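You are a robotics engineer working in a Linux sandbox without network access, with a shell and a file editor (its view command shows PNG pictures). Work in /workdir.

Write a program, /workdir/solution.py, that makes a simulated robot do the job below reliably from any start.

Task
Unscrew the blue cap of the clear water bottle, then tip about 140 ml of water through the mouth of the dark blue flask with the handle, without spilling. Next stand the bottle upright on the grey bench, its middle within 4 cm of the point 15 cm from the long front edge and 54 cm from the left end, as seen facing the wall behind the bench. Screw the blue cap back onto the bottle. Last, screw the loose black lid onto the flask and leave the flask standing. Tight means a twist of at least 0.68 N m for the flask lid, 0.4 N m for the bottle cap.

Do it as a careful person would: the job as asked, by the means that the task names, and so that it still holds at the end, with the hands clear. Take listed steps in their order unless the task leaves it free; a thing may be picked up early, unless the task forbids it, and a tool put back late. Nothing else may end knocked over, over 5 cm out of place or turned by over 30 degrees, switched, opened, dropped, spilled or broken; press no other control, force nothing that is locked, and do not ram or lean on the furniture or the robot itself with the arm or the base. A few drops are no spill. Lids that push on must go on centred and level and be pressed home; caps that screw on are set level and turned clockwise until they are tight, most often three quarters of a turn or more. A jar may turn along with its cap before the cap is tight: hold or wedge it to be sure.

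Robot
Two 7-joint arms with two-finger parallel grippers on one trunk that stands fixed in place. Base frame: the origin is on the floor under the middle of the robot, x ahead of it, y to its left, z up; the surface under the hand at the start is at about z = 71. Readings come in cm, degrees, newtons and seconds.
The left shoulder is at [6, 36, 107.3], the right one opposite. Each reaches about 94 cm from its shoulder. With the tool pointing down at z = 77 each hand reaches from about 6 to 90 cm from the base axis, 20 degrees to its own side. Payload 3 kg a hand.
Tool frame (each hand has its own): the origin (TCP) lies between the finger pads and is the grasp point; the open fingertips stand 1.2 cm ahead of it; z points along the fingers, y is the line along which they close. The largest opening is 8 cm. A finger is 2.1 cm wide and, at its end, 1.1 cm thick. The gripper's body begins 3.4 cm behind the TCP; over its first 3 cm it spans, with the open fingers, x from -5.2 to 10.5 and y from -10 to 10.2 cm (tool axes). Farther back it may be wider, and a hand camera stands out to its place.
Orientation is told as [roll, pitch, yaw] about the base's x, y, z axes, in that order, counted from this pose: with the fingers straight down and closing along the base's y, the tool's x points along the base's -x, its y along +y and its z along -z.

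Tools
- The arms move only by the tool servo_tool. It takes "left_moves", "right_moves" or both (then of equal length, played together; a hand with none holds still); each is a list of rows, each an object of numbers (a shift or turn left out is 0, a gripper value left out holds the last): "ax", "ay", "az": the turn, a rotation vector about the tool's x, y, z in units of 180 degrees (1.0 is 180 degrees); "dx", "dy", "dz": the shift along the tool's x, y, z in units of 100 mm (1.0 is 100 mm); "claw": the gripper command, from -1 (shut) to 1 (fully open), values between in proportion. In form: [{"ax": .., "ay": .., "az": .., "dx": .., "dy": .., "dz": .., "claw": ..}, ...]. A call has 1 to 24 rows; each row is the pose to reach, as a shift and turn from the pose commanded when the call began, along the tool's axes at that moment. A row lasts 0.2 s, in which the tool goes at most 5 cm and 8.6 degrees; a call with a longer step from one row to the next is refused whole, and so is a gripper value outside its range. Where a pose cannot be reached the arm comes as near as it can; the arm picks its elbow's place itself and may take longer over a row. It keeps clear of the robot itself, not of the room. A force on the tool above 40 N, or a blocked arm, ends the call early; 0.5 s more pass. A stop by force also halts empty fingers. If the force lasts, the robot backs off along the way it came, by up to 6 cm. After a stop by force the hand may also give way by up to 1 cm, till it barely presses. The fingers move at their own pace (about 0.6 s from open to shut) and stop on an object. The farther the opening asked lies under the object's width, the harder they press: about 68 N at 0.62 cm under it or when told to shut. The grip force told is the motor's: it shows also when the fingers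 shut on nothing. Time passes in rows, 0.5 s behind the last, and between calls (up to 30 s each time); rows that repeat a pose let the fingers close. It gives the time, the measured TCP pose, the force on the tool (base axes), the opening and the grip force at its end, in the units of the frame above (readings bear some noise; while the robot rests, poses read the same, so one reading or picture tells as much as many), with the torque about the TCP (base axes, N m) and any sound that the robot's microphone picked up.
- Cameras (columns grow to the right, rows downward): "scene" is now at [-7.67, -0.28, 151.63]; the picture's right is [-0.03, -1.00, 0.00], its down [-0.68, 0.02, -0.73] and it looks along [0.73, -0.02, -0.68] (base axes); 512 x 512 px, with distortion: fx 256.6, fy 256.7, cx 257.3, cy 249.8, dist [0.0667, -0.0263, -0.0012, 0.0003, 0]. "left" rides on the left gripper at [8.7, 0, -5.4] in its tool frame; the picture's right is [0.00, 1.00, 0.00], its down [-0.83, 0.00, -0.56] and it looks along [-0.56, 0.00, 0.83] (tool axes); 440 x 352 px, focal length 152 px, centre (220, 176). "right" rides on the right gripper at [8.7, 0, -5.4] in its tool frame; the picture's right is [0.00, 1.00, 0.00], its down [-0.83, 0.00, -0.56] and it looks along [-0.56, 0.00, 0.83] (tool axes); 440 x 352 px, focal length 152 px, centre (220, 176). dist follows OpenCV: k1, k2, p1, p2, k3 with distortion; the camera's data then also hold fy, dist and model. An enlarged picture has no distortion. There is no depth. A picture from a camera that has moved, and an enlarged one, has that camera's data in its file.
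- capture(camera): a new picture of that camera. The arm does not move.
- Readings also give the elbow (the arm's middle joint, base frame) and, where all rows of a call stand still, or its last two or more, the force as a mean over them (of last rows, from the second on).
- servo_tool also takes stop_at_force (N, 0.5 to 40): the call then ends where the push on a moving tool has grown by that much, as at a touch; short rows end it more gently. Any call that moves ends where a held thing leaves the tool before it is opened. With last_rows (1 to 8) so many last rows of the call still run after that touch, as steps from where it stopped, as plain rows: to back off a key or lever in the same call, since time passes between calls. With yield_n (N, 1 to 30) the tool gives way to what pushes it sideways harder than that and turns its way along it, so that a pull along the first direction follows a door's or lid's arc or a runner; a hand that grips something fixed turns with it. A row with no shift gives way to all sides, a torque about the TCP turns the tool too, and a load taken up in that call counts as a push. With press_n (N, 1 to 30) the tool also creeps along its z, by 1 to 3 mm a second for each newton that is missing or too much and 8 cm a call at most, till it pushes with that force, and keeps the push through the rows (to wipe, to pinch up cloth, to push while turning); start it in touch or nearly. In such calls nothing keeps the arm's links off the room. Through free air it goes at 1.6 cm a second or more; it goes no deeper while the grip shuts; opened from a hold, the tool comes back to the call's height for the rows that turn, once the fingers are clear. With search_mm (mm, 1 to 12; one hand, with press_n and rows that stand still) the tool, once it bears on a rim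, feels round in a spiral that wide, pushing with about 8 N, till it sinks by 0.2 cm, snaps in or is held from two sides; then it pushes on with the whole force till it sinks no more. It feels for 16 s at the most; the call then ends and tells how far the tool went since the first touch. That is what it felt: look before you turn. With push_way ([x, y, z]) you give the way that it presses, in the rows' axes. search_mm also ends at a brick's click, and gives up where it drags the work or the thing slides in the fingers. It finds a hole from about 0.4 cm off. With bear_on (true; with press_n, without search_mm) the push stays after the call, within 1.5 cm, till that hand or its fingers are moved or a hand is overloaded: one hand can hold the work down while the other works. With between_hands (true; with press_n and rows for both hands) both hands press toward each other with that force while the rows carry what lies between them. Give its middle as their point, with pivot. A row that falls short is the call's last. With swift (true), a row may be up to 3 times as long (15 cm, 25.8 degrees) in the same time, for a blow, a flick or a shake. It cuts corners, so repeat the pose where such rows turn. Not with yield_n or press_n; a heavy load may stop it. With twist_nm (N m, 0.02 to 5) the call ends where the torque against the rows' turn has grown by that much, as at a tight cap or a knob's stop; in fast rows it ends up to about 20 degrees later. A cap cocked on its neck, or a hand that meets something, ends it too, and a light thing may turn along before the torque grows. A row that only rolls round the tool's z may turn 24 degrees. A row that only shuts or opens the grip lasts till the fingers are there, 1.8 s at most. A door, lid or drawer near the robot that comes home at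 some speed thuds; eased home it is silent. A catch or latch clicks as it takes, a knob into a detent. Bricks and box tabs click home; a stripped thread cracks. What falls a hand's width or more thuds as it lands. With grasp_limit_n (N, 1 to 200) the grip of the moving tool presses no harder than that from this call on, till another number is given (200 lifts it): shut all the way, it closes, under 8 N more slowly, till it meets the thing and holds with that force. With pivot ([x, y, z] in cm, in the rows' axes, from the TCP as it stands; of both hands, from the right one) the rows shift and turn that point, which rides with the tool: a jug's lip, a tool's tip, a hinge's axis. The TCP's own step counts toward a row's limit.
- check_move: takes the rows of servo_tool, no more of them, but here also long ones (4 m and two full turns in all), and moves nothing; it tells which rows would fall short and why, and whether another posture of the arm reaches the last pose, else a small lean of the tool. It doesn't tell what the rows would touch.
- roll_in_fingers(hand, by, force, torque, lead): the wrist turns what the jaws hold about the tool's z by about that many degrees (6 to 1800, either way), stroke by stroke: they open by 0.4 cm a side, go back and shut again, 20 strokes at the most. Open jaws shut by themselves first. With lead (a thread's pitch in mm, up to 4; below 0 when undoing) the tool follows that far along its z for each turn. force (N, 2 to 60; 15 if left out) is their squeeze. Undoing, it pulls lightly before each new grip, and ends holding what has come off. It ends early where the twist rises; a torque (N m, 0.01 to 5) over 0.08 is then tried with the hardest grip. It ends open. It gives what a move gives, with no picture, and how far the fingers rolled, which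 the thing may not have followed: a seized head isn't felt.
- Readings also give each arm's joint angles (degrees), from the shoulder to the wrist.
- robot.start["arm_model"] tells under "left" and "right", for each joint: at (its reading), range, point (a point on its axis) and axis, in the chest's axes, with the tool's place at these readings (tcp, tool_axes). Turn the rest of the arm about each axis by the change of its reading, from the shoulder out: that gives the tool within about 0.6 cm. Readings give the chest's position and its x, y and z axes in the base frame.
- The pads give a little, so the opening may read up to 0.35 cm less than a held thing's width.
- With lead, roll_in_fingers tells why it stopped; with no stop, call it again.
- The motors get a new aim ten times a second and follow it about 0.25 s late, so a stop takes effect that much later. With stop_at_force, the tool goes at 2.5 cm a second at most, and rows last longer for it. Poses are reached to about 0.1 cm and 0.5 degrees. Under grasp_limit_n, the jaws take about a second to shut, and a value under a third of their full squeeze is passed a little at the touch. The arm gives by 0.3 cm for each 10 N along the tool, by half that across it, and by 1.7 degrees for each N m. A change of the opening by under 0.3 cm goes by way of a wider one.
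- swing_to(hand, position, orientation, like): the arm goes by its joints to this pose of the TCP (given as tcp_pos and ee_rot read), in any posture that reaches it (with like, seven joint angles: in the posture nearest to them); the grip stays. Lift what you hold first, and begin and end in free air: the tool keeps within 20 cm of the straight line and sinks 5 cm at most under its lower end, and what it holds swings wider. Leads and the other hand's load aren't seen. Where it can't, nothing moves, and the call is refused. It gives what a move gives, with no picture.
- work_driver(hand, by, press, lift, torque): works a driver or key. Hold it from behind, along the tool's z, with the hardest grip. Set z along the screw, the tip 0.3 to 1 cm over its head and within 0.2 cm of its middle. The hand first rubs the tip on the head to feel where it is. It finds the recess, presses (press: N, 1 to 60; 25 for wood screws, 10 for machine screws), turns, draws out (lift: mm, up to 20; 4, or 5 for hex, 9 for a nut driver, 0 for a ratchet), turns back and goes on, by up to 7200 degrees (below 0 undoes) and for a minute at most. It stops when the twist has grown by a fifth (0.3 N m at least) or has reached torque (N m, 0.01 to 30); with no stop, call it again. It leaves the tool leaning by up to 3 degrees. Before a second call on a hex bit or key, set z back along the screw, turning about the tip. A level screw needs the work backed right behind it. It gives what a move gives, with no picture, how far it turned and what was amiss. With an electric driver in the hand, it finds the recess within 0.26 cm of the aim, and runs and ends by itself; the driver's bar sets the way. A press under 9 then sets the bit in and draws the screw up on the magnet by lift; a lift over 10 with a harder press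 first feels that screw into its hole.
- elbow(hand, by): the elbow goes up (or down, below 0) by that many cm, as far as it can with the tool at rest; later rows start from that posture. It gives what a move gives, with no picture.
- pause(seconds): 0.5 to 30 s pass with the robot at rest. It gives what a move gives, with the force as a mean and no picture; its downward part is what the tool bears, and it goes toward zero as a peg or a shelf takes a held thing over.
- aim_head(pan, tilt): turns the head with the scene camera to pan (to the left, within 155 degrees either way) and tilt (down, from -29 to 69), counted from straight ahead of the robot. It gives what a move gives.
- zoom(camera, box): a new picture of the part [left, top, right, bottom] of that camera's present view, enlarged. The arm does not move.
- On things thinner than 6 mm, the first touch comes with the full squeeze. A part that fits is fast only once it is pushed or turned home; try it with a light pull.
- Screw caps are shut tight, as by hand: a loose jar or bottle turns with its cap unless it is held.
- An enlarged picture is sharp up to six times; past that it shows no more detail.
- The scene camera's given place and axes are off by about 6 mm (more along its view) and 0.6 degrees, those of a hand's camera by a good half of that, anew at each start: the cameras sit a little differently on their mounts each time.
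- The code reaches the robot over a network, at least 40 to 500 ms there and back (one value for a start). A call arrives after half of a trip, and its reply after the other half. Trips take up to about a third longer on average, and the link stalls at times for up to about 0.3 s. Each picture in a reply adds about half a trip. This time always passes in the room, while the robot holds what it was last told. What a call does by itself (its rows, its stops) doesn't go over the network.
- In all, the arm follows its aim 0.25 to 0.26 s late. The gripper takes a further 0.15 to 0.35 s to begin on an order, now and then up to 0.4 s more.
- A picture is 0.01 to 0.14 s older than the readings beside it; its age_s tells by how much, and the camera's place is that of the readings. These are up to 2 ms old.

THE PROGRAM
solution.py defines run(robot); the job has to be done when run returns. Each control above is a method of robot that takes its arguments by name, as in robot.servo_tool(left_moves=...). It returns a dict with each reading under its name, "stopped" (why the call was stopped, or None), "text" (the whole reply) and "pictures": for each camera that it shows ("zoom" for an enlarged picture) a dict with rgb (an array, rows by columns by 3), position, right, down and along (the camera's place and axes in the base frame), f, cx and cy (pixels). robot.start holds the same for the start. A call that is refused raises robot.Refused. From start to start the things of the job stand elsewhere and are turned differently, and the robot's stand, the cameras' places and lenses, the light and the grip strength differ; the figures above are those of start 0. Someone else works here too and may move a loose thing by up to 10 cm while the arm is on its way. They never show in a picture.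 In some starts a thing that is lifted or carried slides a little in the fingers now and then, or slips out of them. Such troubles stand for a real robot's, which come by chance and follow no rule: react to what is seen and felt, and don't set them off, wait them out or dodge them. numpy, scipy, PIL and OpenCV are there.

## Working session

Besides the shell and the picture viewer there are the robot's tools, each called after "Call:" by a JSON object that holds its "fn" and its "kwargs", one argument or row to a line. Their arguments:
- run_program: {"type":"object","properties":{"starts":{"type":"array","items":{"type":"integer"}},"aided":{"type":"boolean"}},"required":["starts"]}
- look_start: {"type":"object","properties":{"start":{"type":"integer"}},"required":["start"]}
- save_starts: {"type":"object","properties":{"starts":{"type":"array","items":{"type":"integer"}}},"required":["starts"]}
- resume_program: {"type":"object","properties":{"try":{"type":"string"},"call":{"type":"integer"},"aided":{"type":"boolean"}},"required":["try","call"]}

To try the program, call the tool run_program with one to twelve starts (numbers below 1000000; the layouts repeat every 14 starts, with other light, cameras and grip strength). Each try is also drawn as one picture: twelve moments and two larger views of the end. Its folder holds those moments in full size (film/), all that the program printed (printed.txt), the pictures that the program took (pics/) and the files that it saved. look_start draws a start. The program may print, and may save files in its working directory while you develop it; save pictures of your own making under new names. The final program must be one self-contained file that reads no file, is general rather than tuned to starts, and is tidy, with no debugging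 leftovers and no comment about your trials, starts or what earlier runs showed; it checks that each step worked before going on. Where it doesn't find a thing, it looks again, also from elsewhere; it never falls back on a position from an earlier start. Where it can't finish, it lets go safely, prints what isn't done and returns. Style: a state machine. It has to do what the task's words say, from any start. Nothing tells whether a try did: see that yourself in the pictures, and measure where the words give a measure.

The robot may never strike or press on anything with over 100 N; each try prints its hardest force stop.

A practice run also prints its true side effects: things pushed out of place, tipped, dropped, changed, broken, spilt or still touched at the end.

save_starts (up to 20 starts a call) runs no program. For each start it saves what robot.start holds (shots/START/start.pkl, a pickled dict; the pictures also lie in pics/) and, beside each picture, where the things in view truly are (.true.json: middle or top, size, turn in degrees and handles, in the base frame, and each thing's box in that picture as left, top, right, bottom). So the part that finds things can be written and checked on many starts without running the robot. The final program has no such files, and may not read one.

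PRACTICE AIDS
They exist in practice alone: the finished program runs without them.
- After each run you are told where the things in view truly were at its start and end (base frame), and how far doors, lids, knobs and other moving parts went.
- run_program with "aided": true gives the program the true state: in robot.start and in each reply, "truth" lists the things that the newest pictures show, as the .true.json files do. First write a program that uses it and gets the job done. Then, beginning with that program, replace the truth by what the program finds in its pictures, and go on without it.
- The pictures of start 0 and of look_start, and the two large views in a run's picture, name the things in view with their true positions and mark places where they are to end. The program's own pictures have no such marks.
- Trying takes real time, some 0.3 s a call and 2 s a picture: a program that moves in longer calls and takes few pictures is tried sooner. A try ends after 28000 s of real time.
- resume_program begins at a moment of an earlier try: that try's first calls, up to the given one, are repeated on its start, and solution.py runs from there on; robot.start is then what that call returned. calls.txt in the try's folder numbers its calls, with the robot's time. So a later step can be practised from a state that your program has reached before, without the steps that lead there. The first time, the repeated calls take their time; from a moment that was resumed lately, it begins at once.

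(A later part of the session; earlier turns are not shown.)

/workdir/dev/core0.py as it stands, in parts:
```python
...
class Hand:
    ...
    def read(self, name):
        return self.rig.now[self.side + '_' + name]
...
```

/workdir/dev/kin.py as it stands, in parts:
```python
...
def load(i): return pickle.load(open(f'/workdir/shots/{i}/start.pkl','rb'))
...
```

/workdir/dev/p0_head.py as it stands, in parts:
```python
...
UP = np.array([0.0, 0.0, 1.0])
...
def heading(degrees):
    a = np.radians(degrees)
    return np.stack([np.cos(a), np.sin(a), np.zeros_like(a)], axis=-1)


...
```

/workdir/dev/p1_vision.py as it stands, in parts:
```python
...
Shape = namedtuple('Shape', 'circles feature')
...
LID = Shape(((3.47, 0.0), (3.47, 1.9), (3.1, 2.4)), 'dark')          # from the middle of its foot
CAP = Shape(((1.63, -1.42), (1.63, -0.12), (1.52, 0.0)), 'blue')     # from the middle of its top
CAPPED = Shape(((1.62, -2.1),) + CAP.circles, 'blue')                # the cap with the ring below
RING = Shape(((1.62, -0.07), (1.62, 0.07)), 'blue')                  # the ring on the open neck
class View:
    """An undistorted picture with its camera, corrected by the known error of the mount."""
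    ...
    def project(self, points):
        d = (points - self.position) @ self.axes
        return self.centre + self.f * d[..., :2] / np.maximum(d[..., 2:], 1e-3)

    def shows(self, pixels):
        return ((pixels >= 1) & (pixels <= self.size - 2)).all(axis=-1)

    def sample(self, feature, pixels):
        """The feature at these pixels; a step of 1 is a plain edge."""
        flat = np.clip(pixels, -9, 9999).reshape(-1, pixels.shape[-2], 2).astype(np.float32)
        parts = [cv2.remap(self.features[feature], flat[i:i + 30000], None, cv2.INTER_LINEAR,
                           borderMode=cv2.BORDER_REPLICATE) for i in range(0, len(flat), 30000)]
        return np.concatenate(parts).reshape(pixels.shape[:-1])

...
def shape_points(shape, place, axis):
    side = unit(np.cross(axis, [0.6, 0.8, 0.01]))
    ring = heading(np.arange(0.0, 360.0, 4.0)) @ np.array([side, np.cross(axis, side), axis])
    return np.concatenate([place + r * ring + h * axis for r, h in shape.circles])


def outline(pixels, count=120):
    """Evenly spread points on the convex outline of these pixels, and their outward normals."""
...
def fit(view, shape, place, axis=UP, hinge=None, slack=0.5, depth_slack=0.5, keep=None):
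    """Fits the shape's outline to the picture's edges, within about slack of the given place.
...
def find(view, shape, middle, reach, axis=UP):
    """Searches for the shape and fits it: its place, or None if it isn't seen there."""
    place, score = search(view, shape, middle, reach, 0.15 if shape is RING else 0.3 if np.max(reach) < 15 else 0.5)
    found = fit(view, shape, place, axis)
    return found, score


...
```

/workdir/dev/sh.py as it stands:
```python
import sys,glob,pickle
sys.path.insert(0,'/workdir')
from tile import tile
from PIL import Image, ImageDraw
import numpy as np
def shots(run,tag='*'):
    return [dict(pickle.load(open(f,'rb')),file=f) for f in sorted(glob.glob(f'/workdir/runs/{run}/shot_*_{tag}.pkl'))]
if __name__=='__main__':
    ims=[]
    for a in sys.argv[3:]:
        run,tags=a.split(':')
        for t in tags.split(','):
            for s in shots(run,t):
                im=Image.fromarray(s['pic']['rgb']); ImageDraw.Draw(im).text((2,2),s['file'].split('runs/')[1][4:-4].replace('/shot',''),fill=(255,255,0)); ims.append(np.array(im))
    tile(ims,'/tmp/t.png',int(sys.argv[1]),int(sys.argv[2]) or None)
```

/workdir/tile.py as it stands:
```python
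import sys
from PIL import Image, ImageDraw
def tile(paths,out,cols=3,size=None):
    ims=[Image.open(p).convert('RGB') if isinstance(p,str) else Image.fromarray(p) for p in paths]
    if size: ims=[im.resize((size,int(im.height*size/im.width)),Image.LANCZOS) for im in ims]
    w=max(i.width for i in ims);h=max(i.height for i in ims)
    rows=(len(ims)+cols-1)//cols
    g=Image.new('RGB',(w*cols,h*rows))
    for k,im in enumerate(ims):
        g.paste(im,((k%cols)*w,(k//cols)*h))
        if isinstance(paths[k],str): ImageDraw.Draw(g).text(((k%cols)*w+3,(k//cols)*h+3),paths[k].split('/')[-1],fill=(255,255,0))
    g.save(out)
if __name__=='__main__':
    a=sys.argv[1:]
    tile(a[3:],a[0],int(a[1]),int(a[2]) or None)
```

View /tmp/a.png

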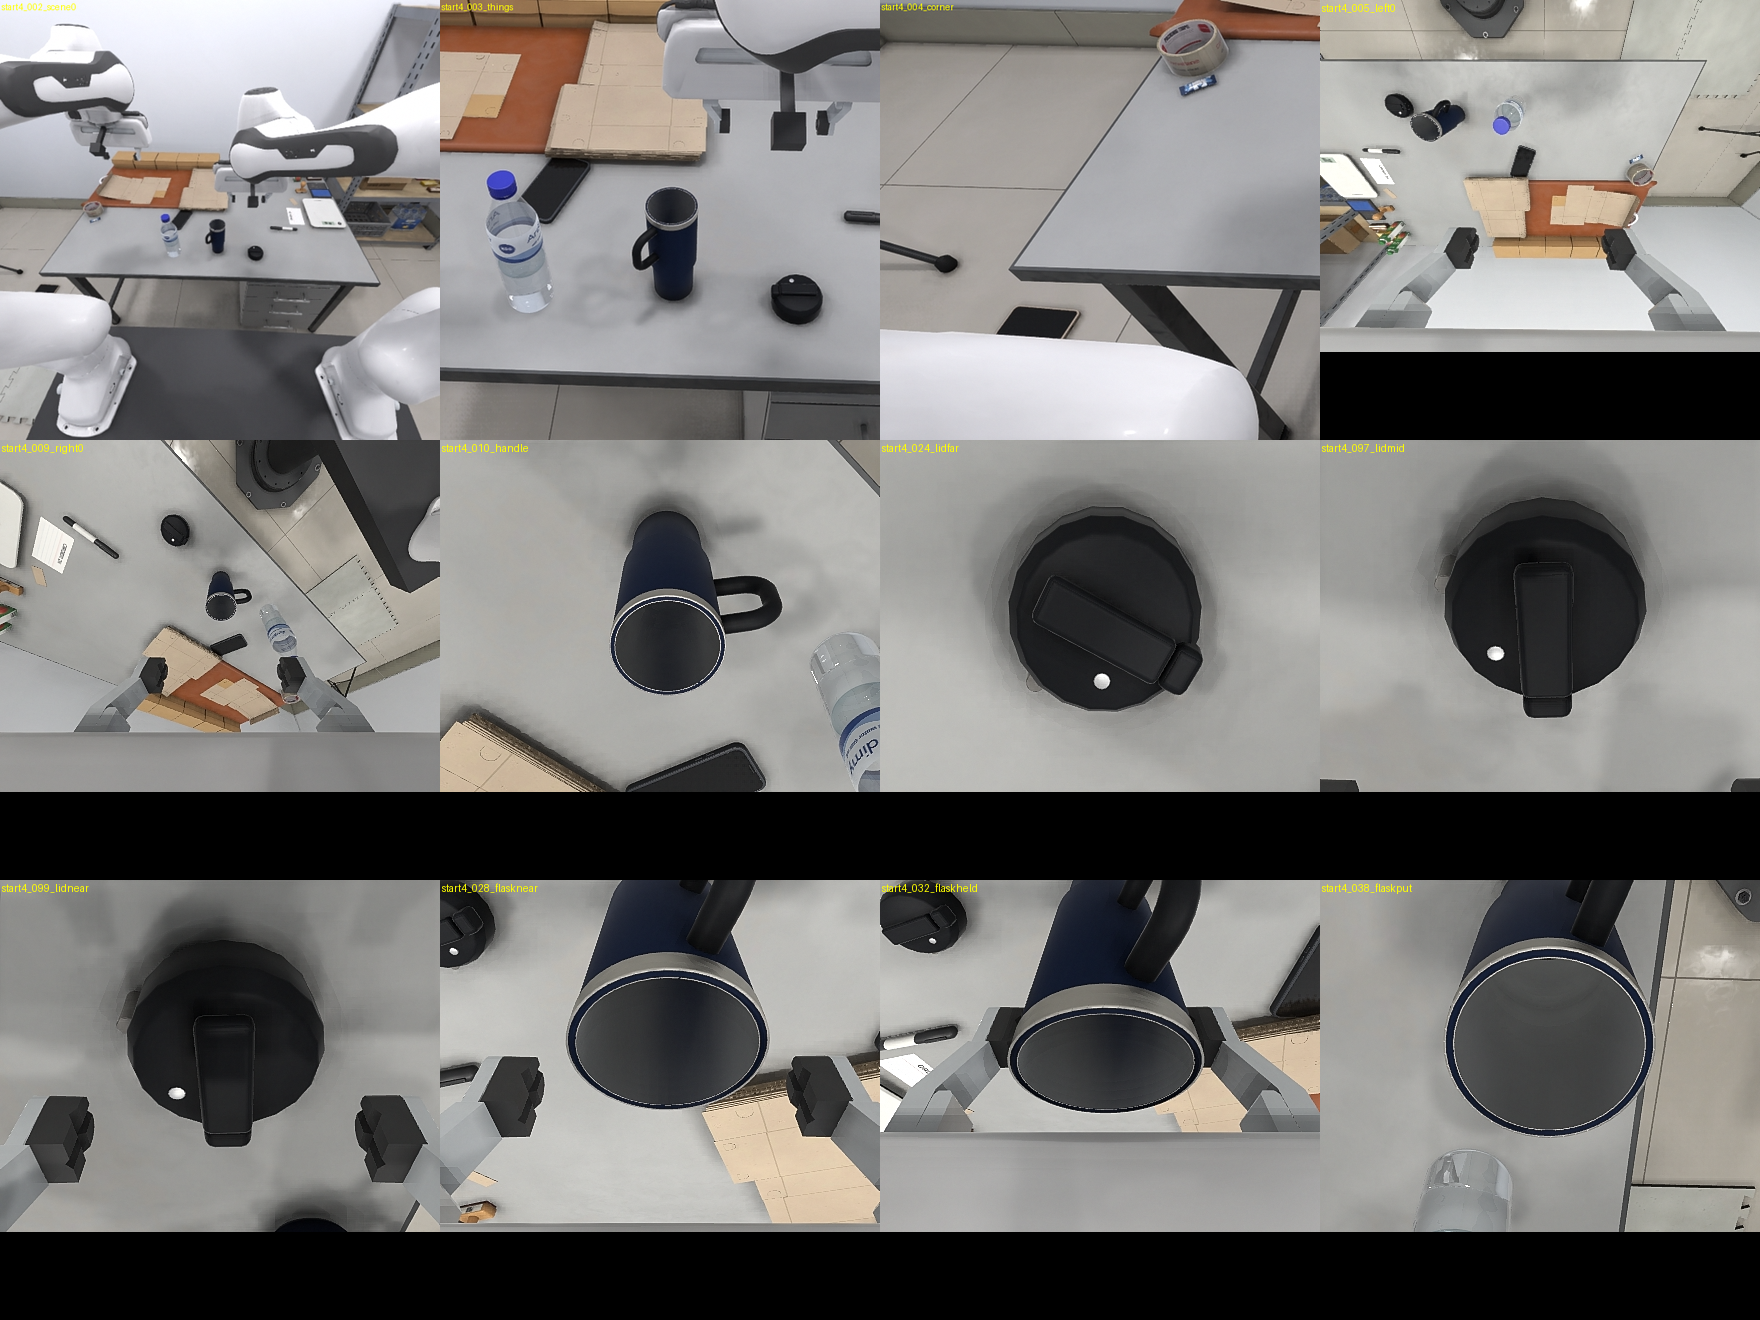

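View /tmp/b.png

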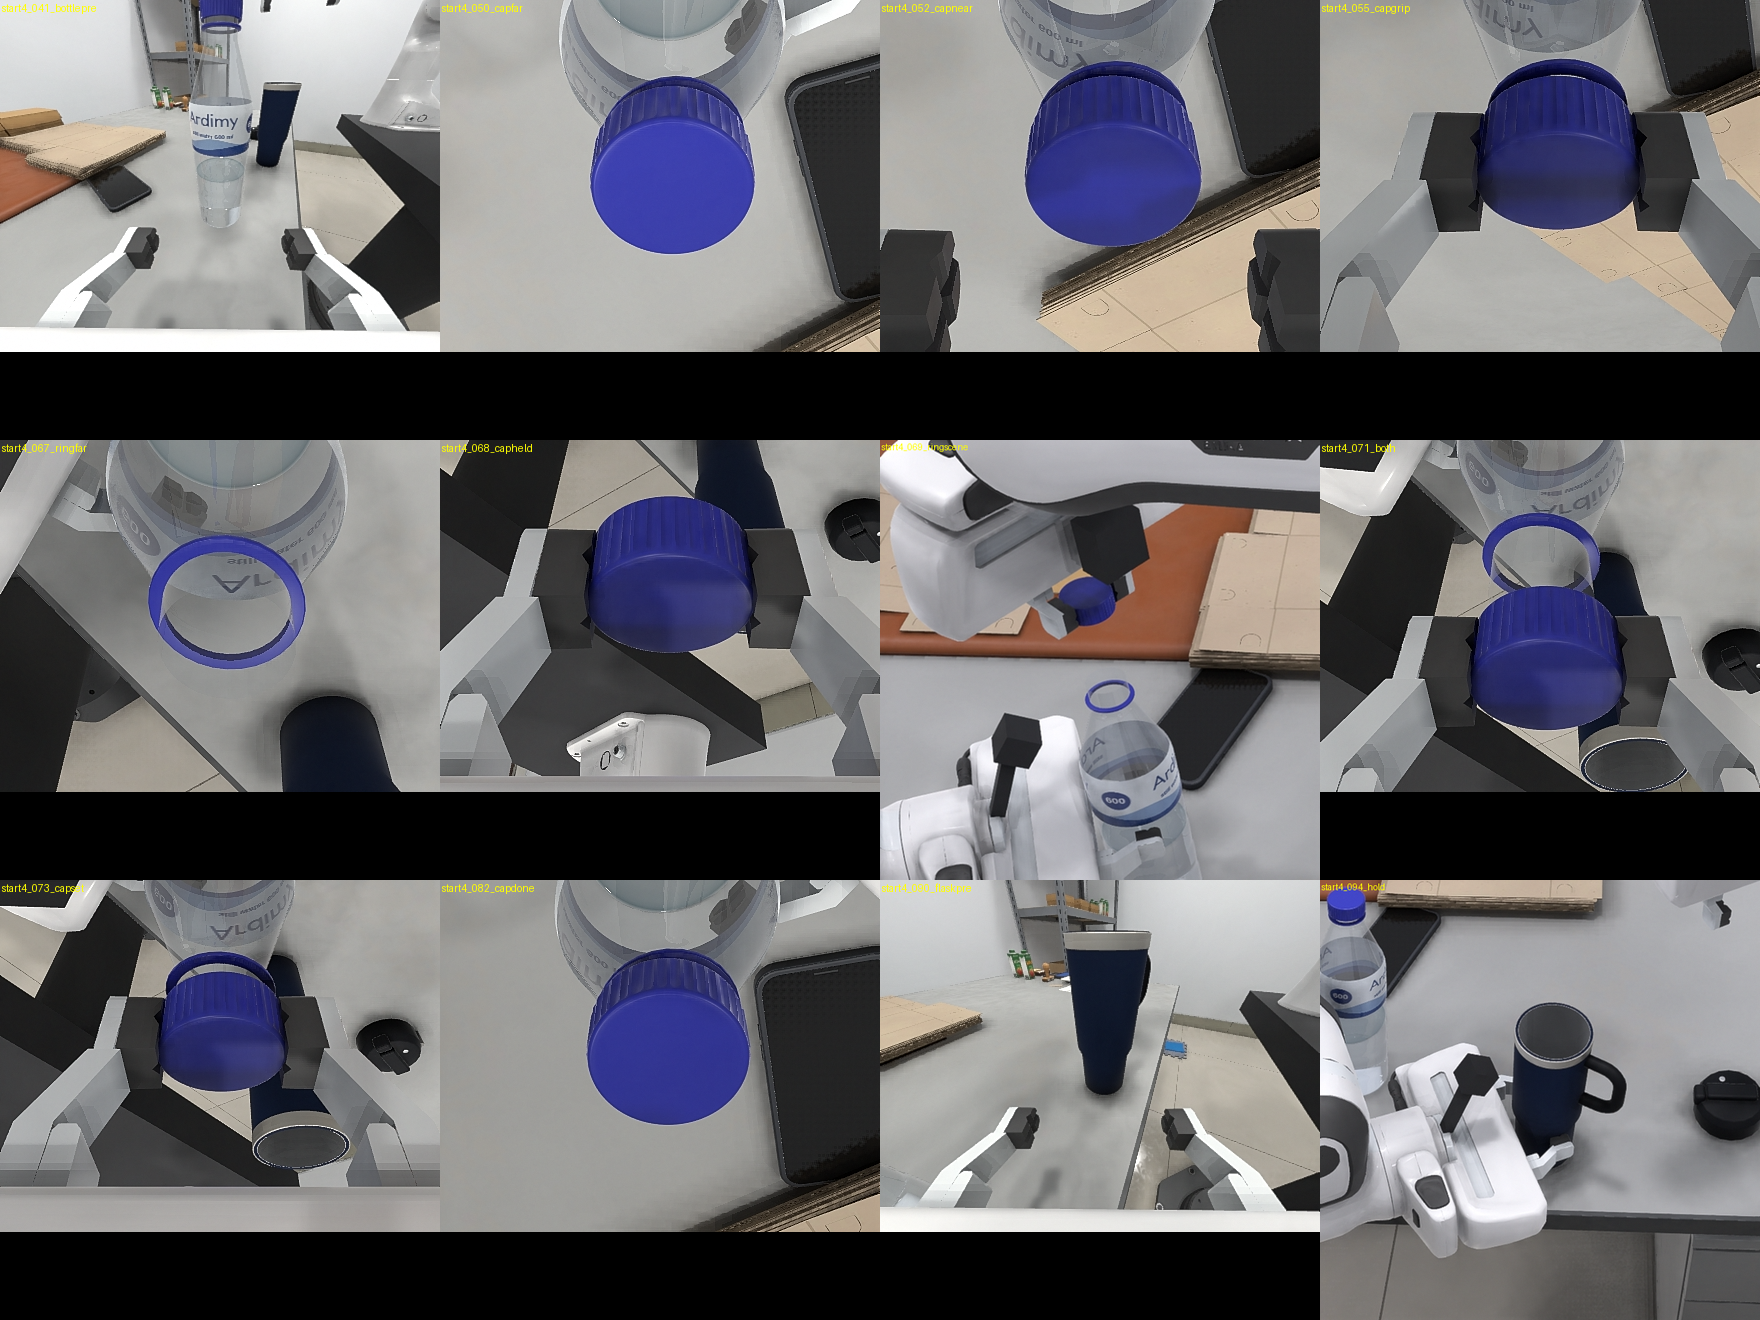

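View /tmp/c.png

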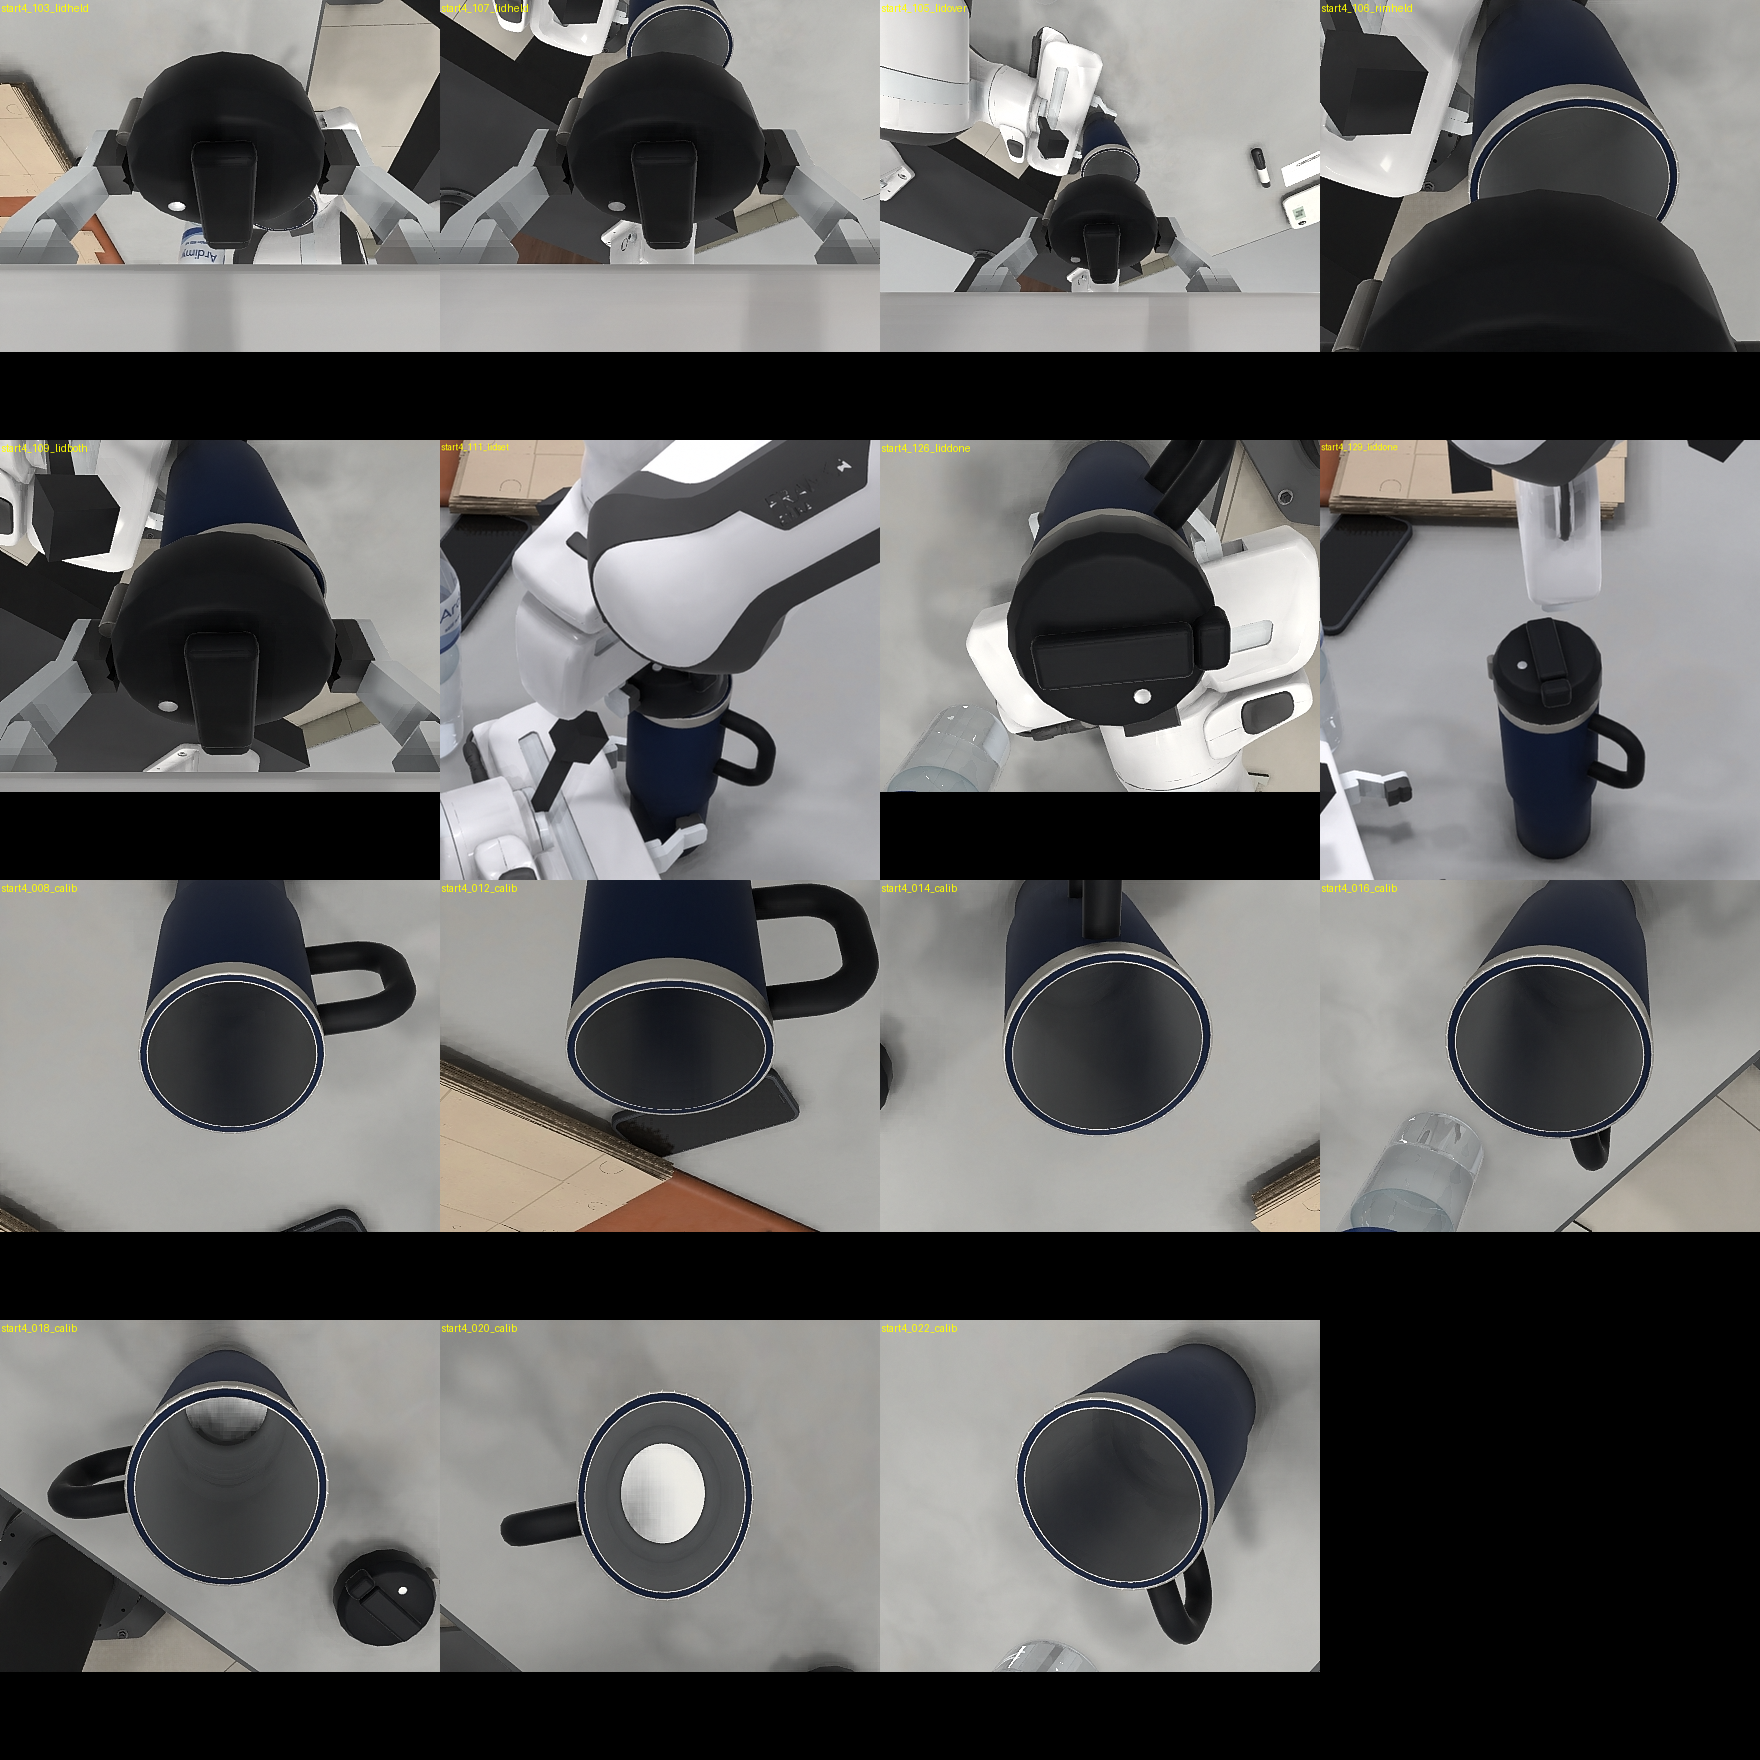

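```bash
cd /workdir/dev; cat > t2.py <<'E'
import time,sys,pickle
exec(open('p0_head.py').read()+open('p1_vision.py').read())
from sh import shots,tile
np.set_printoptions(precision=2,suppress=True,linewidth=170)
M=pickle.load(open('/tmp/M.pkl','rb'))
ims=[]
def draw(s,v,shape,f):
    im=cv2.resize(s['pic']['rgb'],None,fx=2,fy=2,interpolation=cv2.INTER_CUBIC).copy()
    p,n=outline(v.project(shape_points(shape,f.place,f.axis)))
    for q in p: cv2.circle(im,(int(round(2*q[0]+0.5)),int(round(2*q[1]+0.5))),1,(255,255,0),-1)
    ims.append(im)
for run in ('008_start0','008_start4','008_start5'):
    for tag,shape,name,dz in [('capfar',CAPPED,'bottle cap',0.7),('capnear',CAPPED,'bottle cap',.7),('capdone',CAPPED,'bottle cap',.7),('capheld',CAP,'bottle cap',.7),('ringfar',RING,'water bottle',9.8),('lidfar',LID,'flask lid',-1.85),('lidmid',LID,'flask lid',-1.85),('lidnear',LID,'flask lid',-1.85),('lidheld',LID,'flask lid',-1.85)]:
        for s in shots(run,tag):
            if name not in s['truth']: continue
            v=View(s['pic'],M[run]); t=s['truth'][name]; F=np.array(t['centre'])+dz*UP
            f,sc=find(v,shape,F+[.5,-.5,0],2)
            print(run,tag,F,f.place-F,round(f.share,2),round(sc,2),t['foot_top_z'],t['tilt'],t.get('size'))
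            if run==sys.argv[1]: draw(s,v,shape,f)
tile(ims,'/tmp/t.png',3,660)
E
python3 t2.py 008_start4
```

```text
008_start0 capfar [62.  15.  94.4] [ 0.17 -0.07 -0.39] 0.95 1.0 [93.0, 94.4] 0 [3.3, 3.3, 1.4]
008_start0 capnear [62.  14.9 94.4] [ 0.35 -0.13 -0.48] 0.89 1.0 [93.0, 94.4] 0 [3.3, 3.3, 1.4]
008_start0 capdone [61.7 14.9 94.4] [ 0.27 -0.   -0.33] 0.88 1.0 [93.0, 94.4] 1 [3.3, 3.3, 1.4]
008_start0 capheld [ 62.3  15.  101.5] [ 0.01 -0.06 -0.15] 1.0 1.0 [100.1, 101.6] 1 [3.3, 3.3, 1.4]
008_start0 ringfar [62.  14.9 92.3] [-0.28 -0.19 -0.62] 0.66 0.86 [71.0, 94.0] 0 [6.5, 6.5, 23.0]
008_start0 lidfar [ 59.   -22.9   70.95] [ 0.   -0.08 -0.06] 0.85 1.0 [71.0, 74.7] 0 [7.2, 7.0, 3.7]
008_start0 lidmid [ 59.   -22.9   70.95] [-0.02 -0.05  0.06] 0.73 0.9 [71.0, 74.7] 0 [7.2, 7.0, 3.7]
008_start0 lidnear [ 59.   -22.9   70.95] [-0.02 -0.15  0.29] 0.65 0.92 [71.0, 74.7] 0 [7.2, 7.0, 3.7]
008_start0 lidheld [ 59.   -22.8   93.05] [ 0.06 -0.25  0.23] 0.64 0.92 [93.0, 96.7] 0 [7.2, 7.0, 3.7]
008_start0 lidheld [53.9  -4.9  94.55] [0.25 0.11 0.24] 0.66 0.77 [94.5, 98.4] 1 [7.2, 7.0, 3.7]
008_start4 capfar [52.1 25.1 94.4] [ 0.14 -0.03 -0.16] 0.88 1.0 [93.0, 94.4] 0 [3.3, 3.3, 1.4]
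008_start4 capnear [52.  25.1 94.4] [ 0.4  -0.12 -0.27] 0.89 1.0 [93.0, 94.4] 0 [3.3, 3.3, 1.4]
008_start4 capdone [52.  25.2 94.4] [ 0.15 -0.05 -0.18] 0.86 1.0 [93.0, 94.4] 0 [3.3, 3.3, 1.4]
008_start4 capheld [ 52.1  25.1 101.5] [-0.1  -0.01  0.05] 1.0 1.0 [100.1, 101.6] 0 [3.3, 3.3, 1.4]
008_start4 ringfar [52.  25.2 92.3] [-0.13 -0.16 -0.17] 0.8 1.0 [71.0, 94.0] 0 [6.5, 6.5, 23.0]
008_start4 lidfar [ 49.   -12.9   70.95] [ 0.05 -0.01  0.08] 0.83 1.0 [71.0, 74.7] 0 [7.2, 7.0, 3.7]
008_start4 lidmid [ 49.   -12.9   70.95] [-0.    0.05  0.11] 0.76 0.95 [71.0, 74.7] 0 [7.2, 7.0, 3.7]
008_start4 lidnear [ 49.   -12.9   70.95] [ 0.   -0.03  0.43] 0.65 0.95 [71.0, 74.7] 0 [7.2, 7.0, 3.7]
008_start4 lidheld [ 48.9  -13.    93.05] [ 0.08 -0.11  0.37] 0.62 0.92 [93.1, 96.8] 0 [7.2, 7.0, 3.7]
008_start4 lidheld [44.2   5.2  94.75] [0.01 0.13 0.3 ] 0.68 0.83 [94.7, 98.5] 0 [7.2, 7.0, 3.7]
008_start5 capfar [75.5 18.7 94.4] [ 0.88  0.04 -0.32] 0.75 1.0 [92.9, 94.4] 0 [3.3, 3.3, 1.4]
008_start5 capnear [75.5 18.7 94.4] [ 1.29 -0.28 -0.02] 0.77 0.71 [92.9, 94.4] 0 [3.3, 3.3, 1.4]
008_start5 capdone [75.4 18.5 94.4] [ 0.71  0.58 -0.23] 0.78 1.0 [93.0, 94.4] 1 [3.3, 3.3, 1.4]
008_start5 capheld [ 75.6  18.6 101.9] [0.13 0.46 0.03] 0.92 0.53 [100.4, 101.9] 1 [3.3, 3.3, 1.4]
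008_start5 ringfar [75.5 18.7 92.3] [ 0.18  0.62 -0.  ] 1.0 0.98 [71.0, 94.1] 1 [6.5, 6.5, 23.0]
008_start5 lidfar [ 74.   -17.9   70.95] [ 0.13 -0.21 -0.06] 0.88 1.0 [71.0, 74.7] 0 [7.2, 7.0, 3.7]
008_start5 lidmid [ 74.   -17.9   70.95] [ 0.01 -0.1   0.04] 0.78 0.96 [71.0, 74.7] 0 [7.2, 7.0, 3.7]
008_start5 lidnear [ 74.   -17.9   70.95] [-0.   -0.16  0.27] 0.76 0.91 [71.0, 74.7] 0 [7.2, 7.0, 3.7]
008_start5 lidheld [ 74.   -18.    93.15] [ 0.05 -0.18  0.19] 0.61 0.89 [93.1, 96.9] 0 [7.2, 7.0, 3.7]
008_start5 lidheld [69.5  -0.1  94.95] [ 0.07 -0.06  0.17] 0.54 0.77 [94.9, 98.7] 1 [7.2, 7.0, 3.7]
```

View /tmp/t.png

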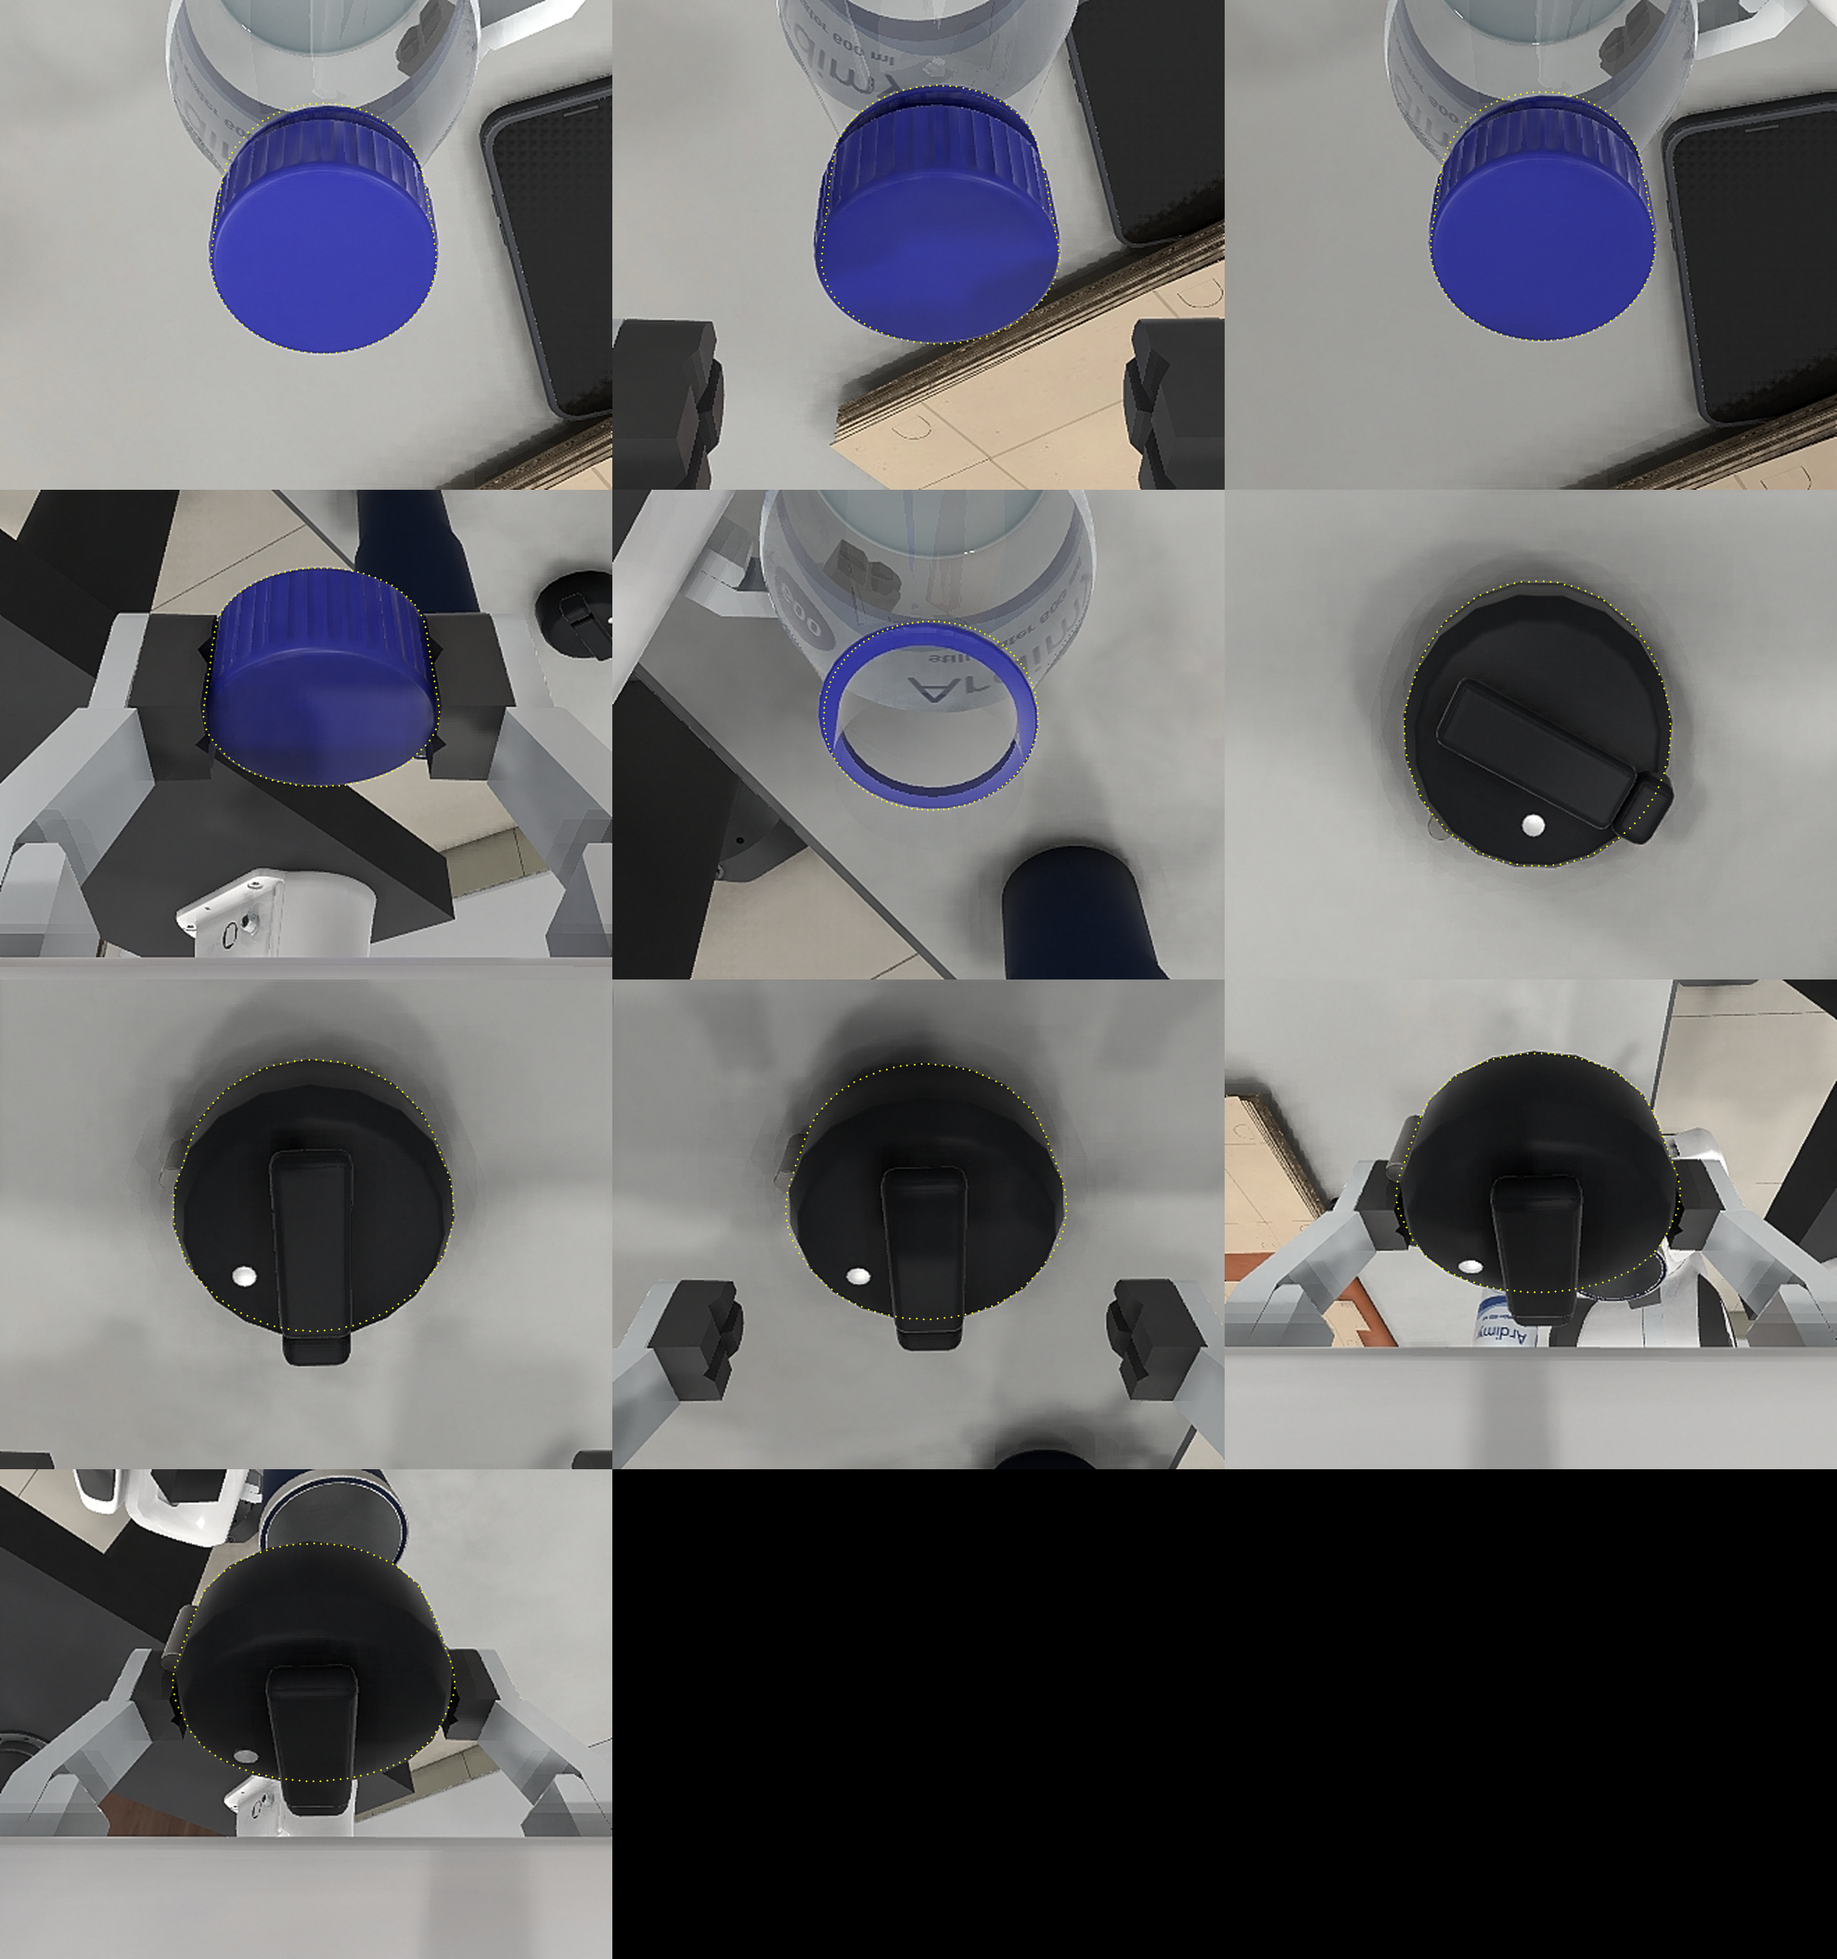

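```bash
cd /workdir/dev; cat > t3.py <<'E'
import time,sys,pickle
exec(open('p0_head.py').read()+open('p1_vision.py').read())
from sh import shots,tile
np.set_printoptions(precision=3,suppress=True,linewidth=170)
M=pickle.load(open('/tmp/M.pkl','rb'))
def edges(view,shape,place,width):
    scale = view.f / ((place - view.position) @ view.axes[:, 2])
    points, normals = outline(view.project(shape_points(shape,place,UP)))
    used = view.shows(points); points, normals = points[used], normals[used]
    span = max(width * scale, 2.5)
    offsets = np.arange(-span - 1.5, span + 1.6, 0.25)
    profile = view.sample(shape.feature, points[:, None] + offsets[:, None] * normals[:, None])
    drop = profile[:, :-12] - profile[:, 12:]
    best = np.argmax(drop * (1 - 0.4 * (offsets[6:-6] / span) ** 2), axis=1)
    strong = drop[np.arange(len(best)), best] > 0.3
    return normals[strong],(points[strong] * normals[strong]).sum(axis=1) + offsets[6:-6][best[strong]],scale
def job(make,d0,items,feature):
    D=[]
    for run in ('008_start0','008_start4','008_start5'):
        for tag,kind,name,dz in items:
            for s in shots(run,tag):
                if name not in s['truth']: continue
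                t=s['truth'][name]; F=np.array(t['centre'])+dz*UP
                if name=='flask': F=F-2.1*heading(t['yaw'])
                D.append((View(s['pic'],M[run]),kind,F,run+tag))
    n=len(d0); x=np.r_[d0,np.zeros(3*len(D))]
    for i,(v,k,F,_) in enumerate(D):
        x[n+3*i:n+3*i+3]=fit(v,Shape(make(d0)[k],feature),F,depth_slack=0.05).place-F
    for w in (0.3,0.2,0.12,0.08):
        E=[edges(v,Shape(make(x[:n])[k],feature),F+x[n+3*i:n+3*i+3],w) for i,(v,k,F,_) in enumerate(D)]
        def res(x,raw=False):
            out=[]
            for i,((v,k,F,_),(N,r,sc)) in enumerate(zip(D,E)):
                m=((N@v.project(shape_points(Shape(make(x[:n])[k],feature),F+x[n+3*i:n+3*i+3],UP)).T).max(1)-r)/max(w*sc/5,.8)
                out.append(m/np.sqrt(1+m*m))
            if raw: return out
            return np.r_[np.concatenate(out),x[n:]/0.1,(x[:n]-d0)/0.15]
        x=least_squares(res,x,x_scale=0.1,max_nfev=8).x
    print(x[:n])
    for i,(d,r) in enumerate(zip(D,res(x,True))): print('  ',d[3],x[n+3*i:n+3*i+3],round(float((abs(r)<0.7).sum()/120),2))
if 'c' in sys.argv[1]:
  job(lambda d:dict(cap=((d[0],d[1]),(d[0],d[2]),(d[3],0)),capped=((d[0],d[1]),(d[0],d[2]),(d[3],0),(d[4],d[5]))),[1.63,-1.42,-.12,1.52,1.65,-1.8],[('capfar','capped','bottle cap',.7),('capnear','capped','bottle cap',.7),('capdone','capped','bottle cap',.7),('capheld','cap','bottle cap',.7)],'blue')
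if 'r' in sys.argv[1]:
  job(lambda d:dict(r=((d[0],d[1]),(d[0],d[2]))),[1.66,0.15,.3],[('ringfar','r','water bottle',9.8),('both','r','water bottle',9.8)],'blue')
if 'l' in sys.argv[1]:
  job(lambda d:dict(r=((d[0],0),(d[1],d[2]),(d[3],d[4]))),[3.47,3.47,2.1,3.1,2.7],[(t,'r','flask lid',-1.8) for t in ('lidfar','lidmid','lidnear','lidheld')],'dark')
E
python3 t3.py crl
```

```text
[ 1.623 -1.322 -0.098  1.541  1.589 -1.844]
   008_start0capfar [ 0.018  0.119 -0.106] 0.73
   008_start0capnear [ 0.042  0.185 -0.173] 0.71
   008_start0capdone [ 0.113  0.15  -0.077] 0.68
   008_start0capheld [ 0.139  0.042 -0.088] 0.8
   008_start4capfar [-0.01   0.085  0.06 ] 0.69
   008_start4capnear [0.049 0.086 0.028] 0.6
   008_start4capdone [-0.005  0.037  0.021] 0.68
   008_start4capheld [-0.009  0.121  0.111] 0.86
   008_start5capfar [ 0.075 -0.042  0.024] 0.75
   008_start5capnear [ 0.085 -0.066 -0.062] 0.85
   008_start5capdone [0.073 0.027 0.055] 0.68
   008_start5capheld [ 0.026  0.079 -0.125] 0.62
[1.594 0.206 0.204]
   008_start0ringfar [ 0.075  0.117 -0.006] 0.37
   008_start0both [ 0.135  0.078 -0.001] 0.47
   008_start4ringfar [-0.067  0.051 -0.067] 0.47
   008_start4both [-0.112  0.016 -0.115] 0.58
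   008_start5ringfar [-0.007  0.049  0.148] 0.46
   008_start5both [-0.052  0.034  0.023] 0.82
[3.485 3.481 1.796 3.069 2.617]
   008_start0lidfar [ 0.01  -0.074 -0.055] 0.79
   008_start0lidmid [-0.011 -0.032  0.005] 0.83
   008_start0lidnear [-0.034 -0.032 -0.014] 0.7
   008_start0lidheld [-0.013 -0.037 -0.1  ] 0.66
   008_start0lidheld [ 0.104  0.002 -0.062] 0.49
   008_start4lidfar [ 0.067 -0.008  0.052] 0.77
   008_start4lidmid [0.    0.062 0.085] 0.82
   008_start4lidnear [-0.002  0.067  0.138] 0.78
   008_start4lidheld [0.06  0.062 0.059] 0.68
   008_start4lidheld [-0.077  0.009  0.025] 0.73
   008_start5lidfar [ 0.13  -0.201 -0.047] 0.77
   008_start5lidmid [ 0.021 -0.079 -0.039] 0.84
   008_start5lidnear [-0.003 -0.037 -0.024] 0.78
   008_start5lidheld [ 0.081  0.001 -0.131] 0.62
   008_start5lidheld [ 0.06  -0.008  0.139] 0.33
```

```bash
cd /workdir/dev; sed -i "s/^LID = .*/LID = Shape(((3.48, 0.0), (3.48, 1.8), (3.07, 2.62)), 'dark')        # from the middle of its foot/; s/^CAP = .*/CAP = Shape(((1.625, -1.33), (1.625, -0.1), (1.54, 0.0)), 'blue')    # from the middle of its top/; s/^CAPPED = .*/CAPPED = Shape(((1.59, -1.85),) + CAP.circles, 'blue')               # the cap with the ring below/; s/^RING = .*/RING = Shape(((1.6, 0.0),), 'blue')                                  # the ring on the open neck/" p1_vision.py
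cat > t4.py <<'E'
import time,sys,pickle
exec(open('p0_head.py').read()+open('p1_vision.py').read())
from sh import shots,tile
np.set_printoptions(precision=2,suppress=True,linewidth=170)
M=pickle.load(open('/tmp/M.pkl','rb'))
ims=[]
def draw(s,v,shape,f):
    p,n=outline(v.project(shape_points(shape,f.place,f.axis)))
    c=p.mean(0).astype(int); h=110
    im=cv2.resize(s['pic']['rgb'],None,fx=3,fy=3,interpolation=cv2.INTER_CUBIC).copy()
    for q in p: cv2.circle(im,(int(round(3*q[0]+1)),int(round(3*q[1]+1))),1,(255,255,0),-1)
    ims.append(im[max(3*(c[1]-h),0):3*(c[1]+h),3*(c[0]-h):3*(c[0]+h)])
for run in ('008_start0','008_start4','008_start5'):
    for tag,shape,name,dz in [('capnear',CAPPED,'bottle cap',.7),('capheld',CAP,'bottle cap',.7),('ringfar',RING,'water bottle',10.0)]:
        for s in shots(run,tag):
            v=View(s['pic'],M[run]); t=s['truth'][name]; F=np.array(t['centre'])+dz*UP
            f,sc=find(v,shape,F+[.5,-.5,0],2)
            print(run,tag,F,f.place-F,round(f.share,2),round(sc,2),t['foot_top_z'],t['tilt'],t.get('size'))
            draw(s,v,shape,f)
tile(ims,'/tmp/t.png',3,None)
E
python3 t4.py
```

```text
008_start0 capnear [62.  14.9 94.4] [ 0.05  0.18 -0.18] 1.0 1.0 [93.0, 94.4] 0 [3.3, 3.3, 1.4]
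008_start0 capheld [ 62.3  15.  101.5] [ 0.12  0.03 -0.1 ] 0.99 1.0 [100.1, 101.6] 1 [3.3, 3.3, 1.4]
008_start0 ringfar [62.  14.9 92.5] [-0.19 -0.08 -0.66] 0.74 1.0 [71.0, 94.0] 0 [6.5, 6.5, 23.0]
008_start4 capnear [52.  25.1 94.4] [0.06 0.08 0.02] 1.0 1.0 [93.0, 94.4] 0 [3.3, 3.3, 1.4]
008_start4 capheld [ 52.1  25.1 101.5] [-0.02  0.11  0.11] 1.0 1.0 [100.1, 101.6] 0 [3.3, 3.3, 1.4]
008_start4 ringfar [52.  25.2 92.5] [-0.12 -0.01 -0.21] 0.75 1.0 [71.0, 94.0] 0 [6.5, 6.5, 23.0]
008_start5 capnear [75.5 18.7 94.4] [ 0.11 -0.07 -0.06] 0.94 0.48 [92.9, 94.4] 0 [3.3, 3.3, 1.4]
008_start5 capheld [ 75.6  18.6 101.9] [ 0.03  0.11 -0.11] 0.98 0.53 [100.4, 101.9] 1 [3.3, 3.3, 1.4]
008_start5 ringfar [75.5 18.7 92.5] [-0.    0.07  0.14] 0.81 0.98 [71.0, 94.1] 1 [6.5, 6.5, 23.0]
```

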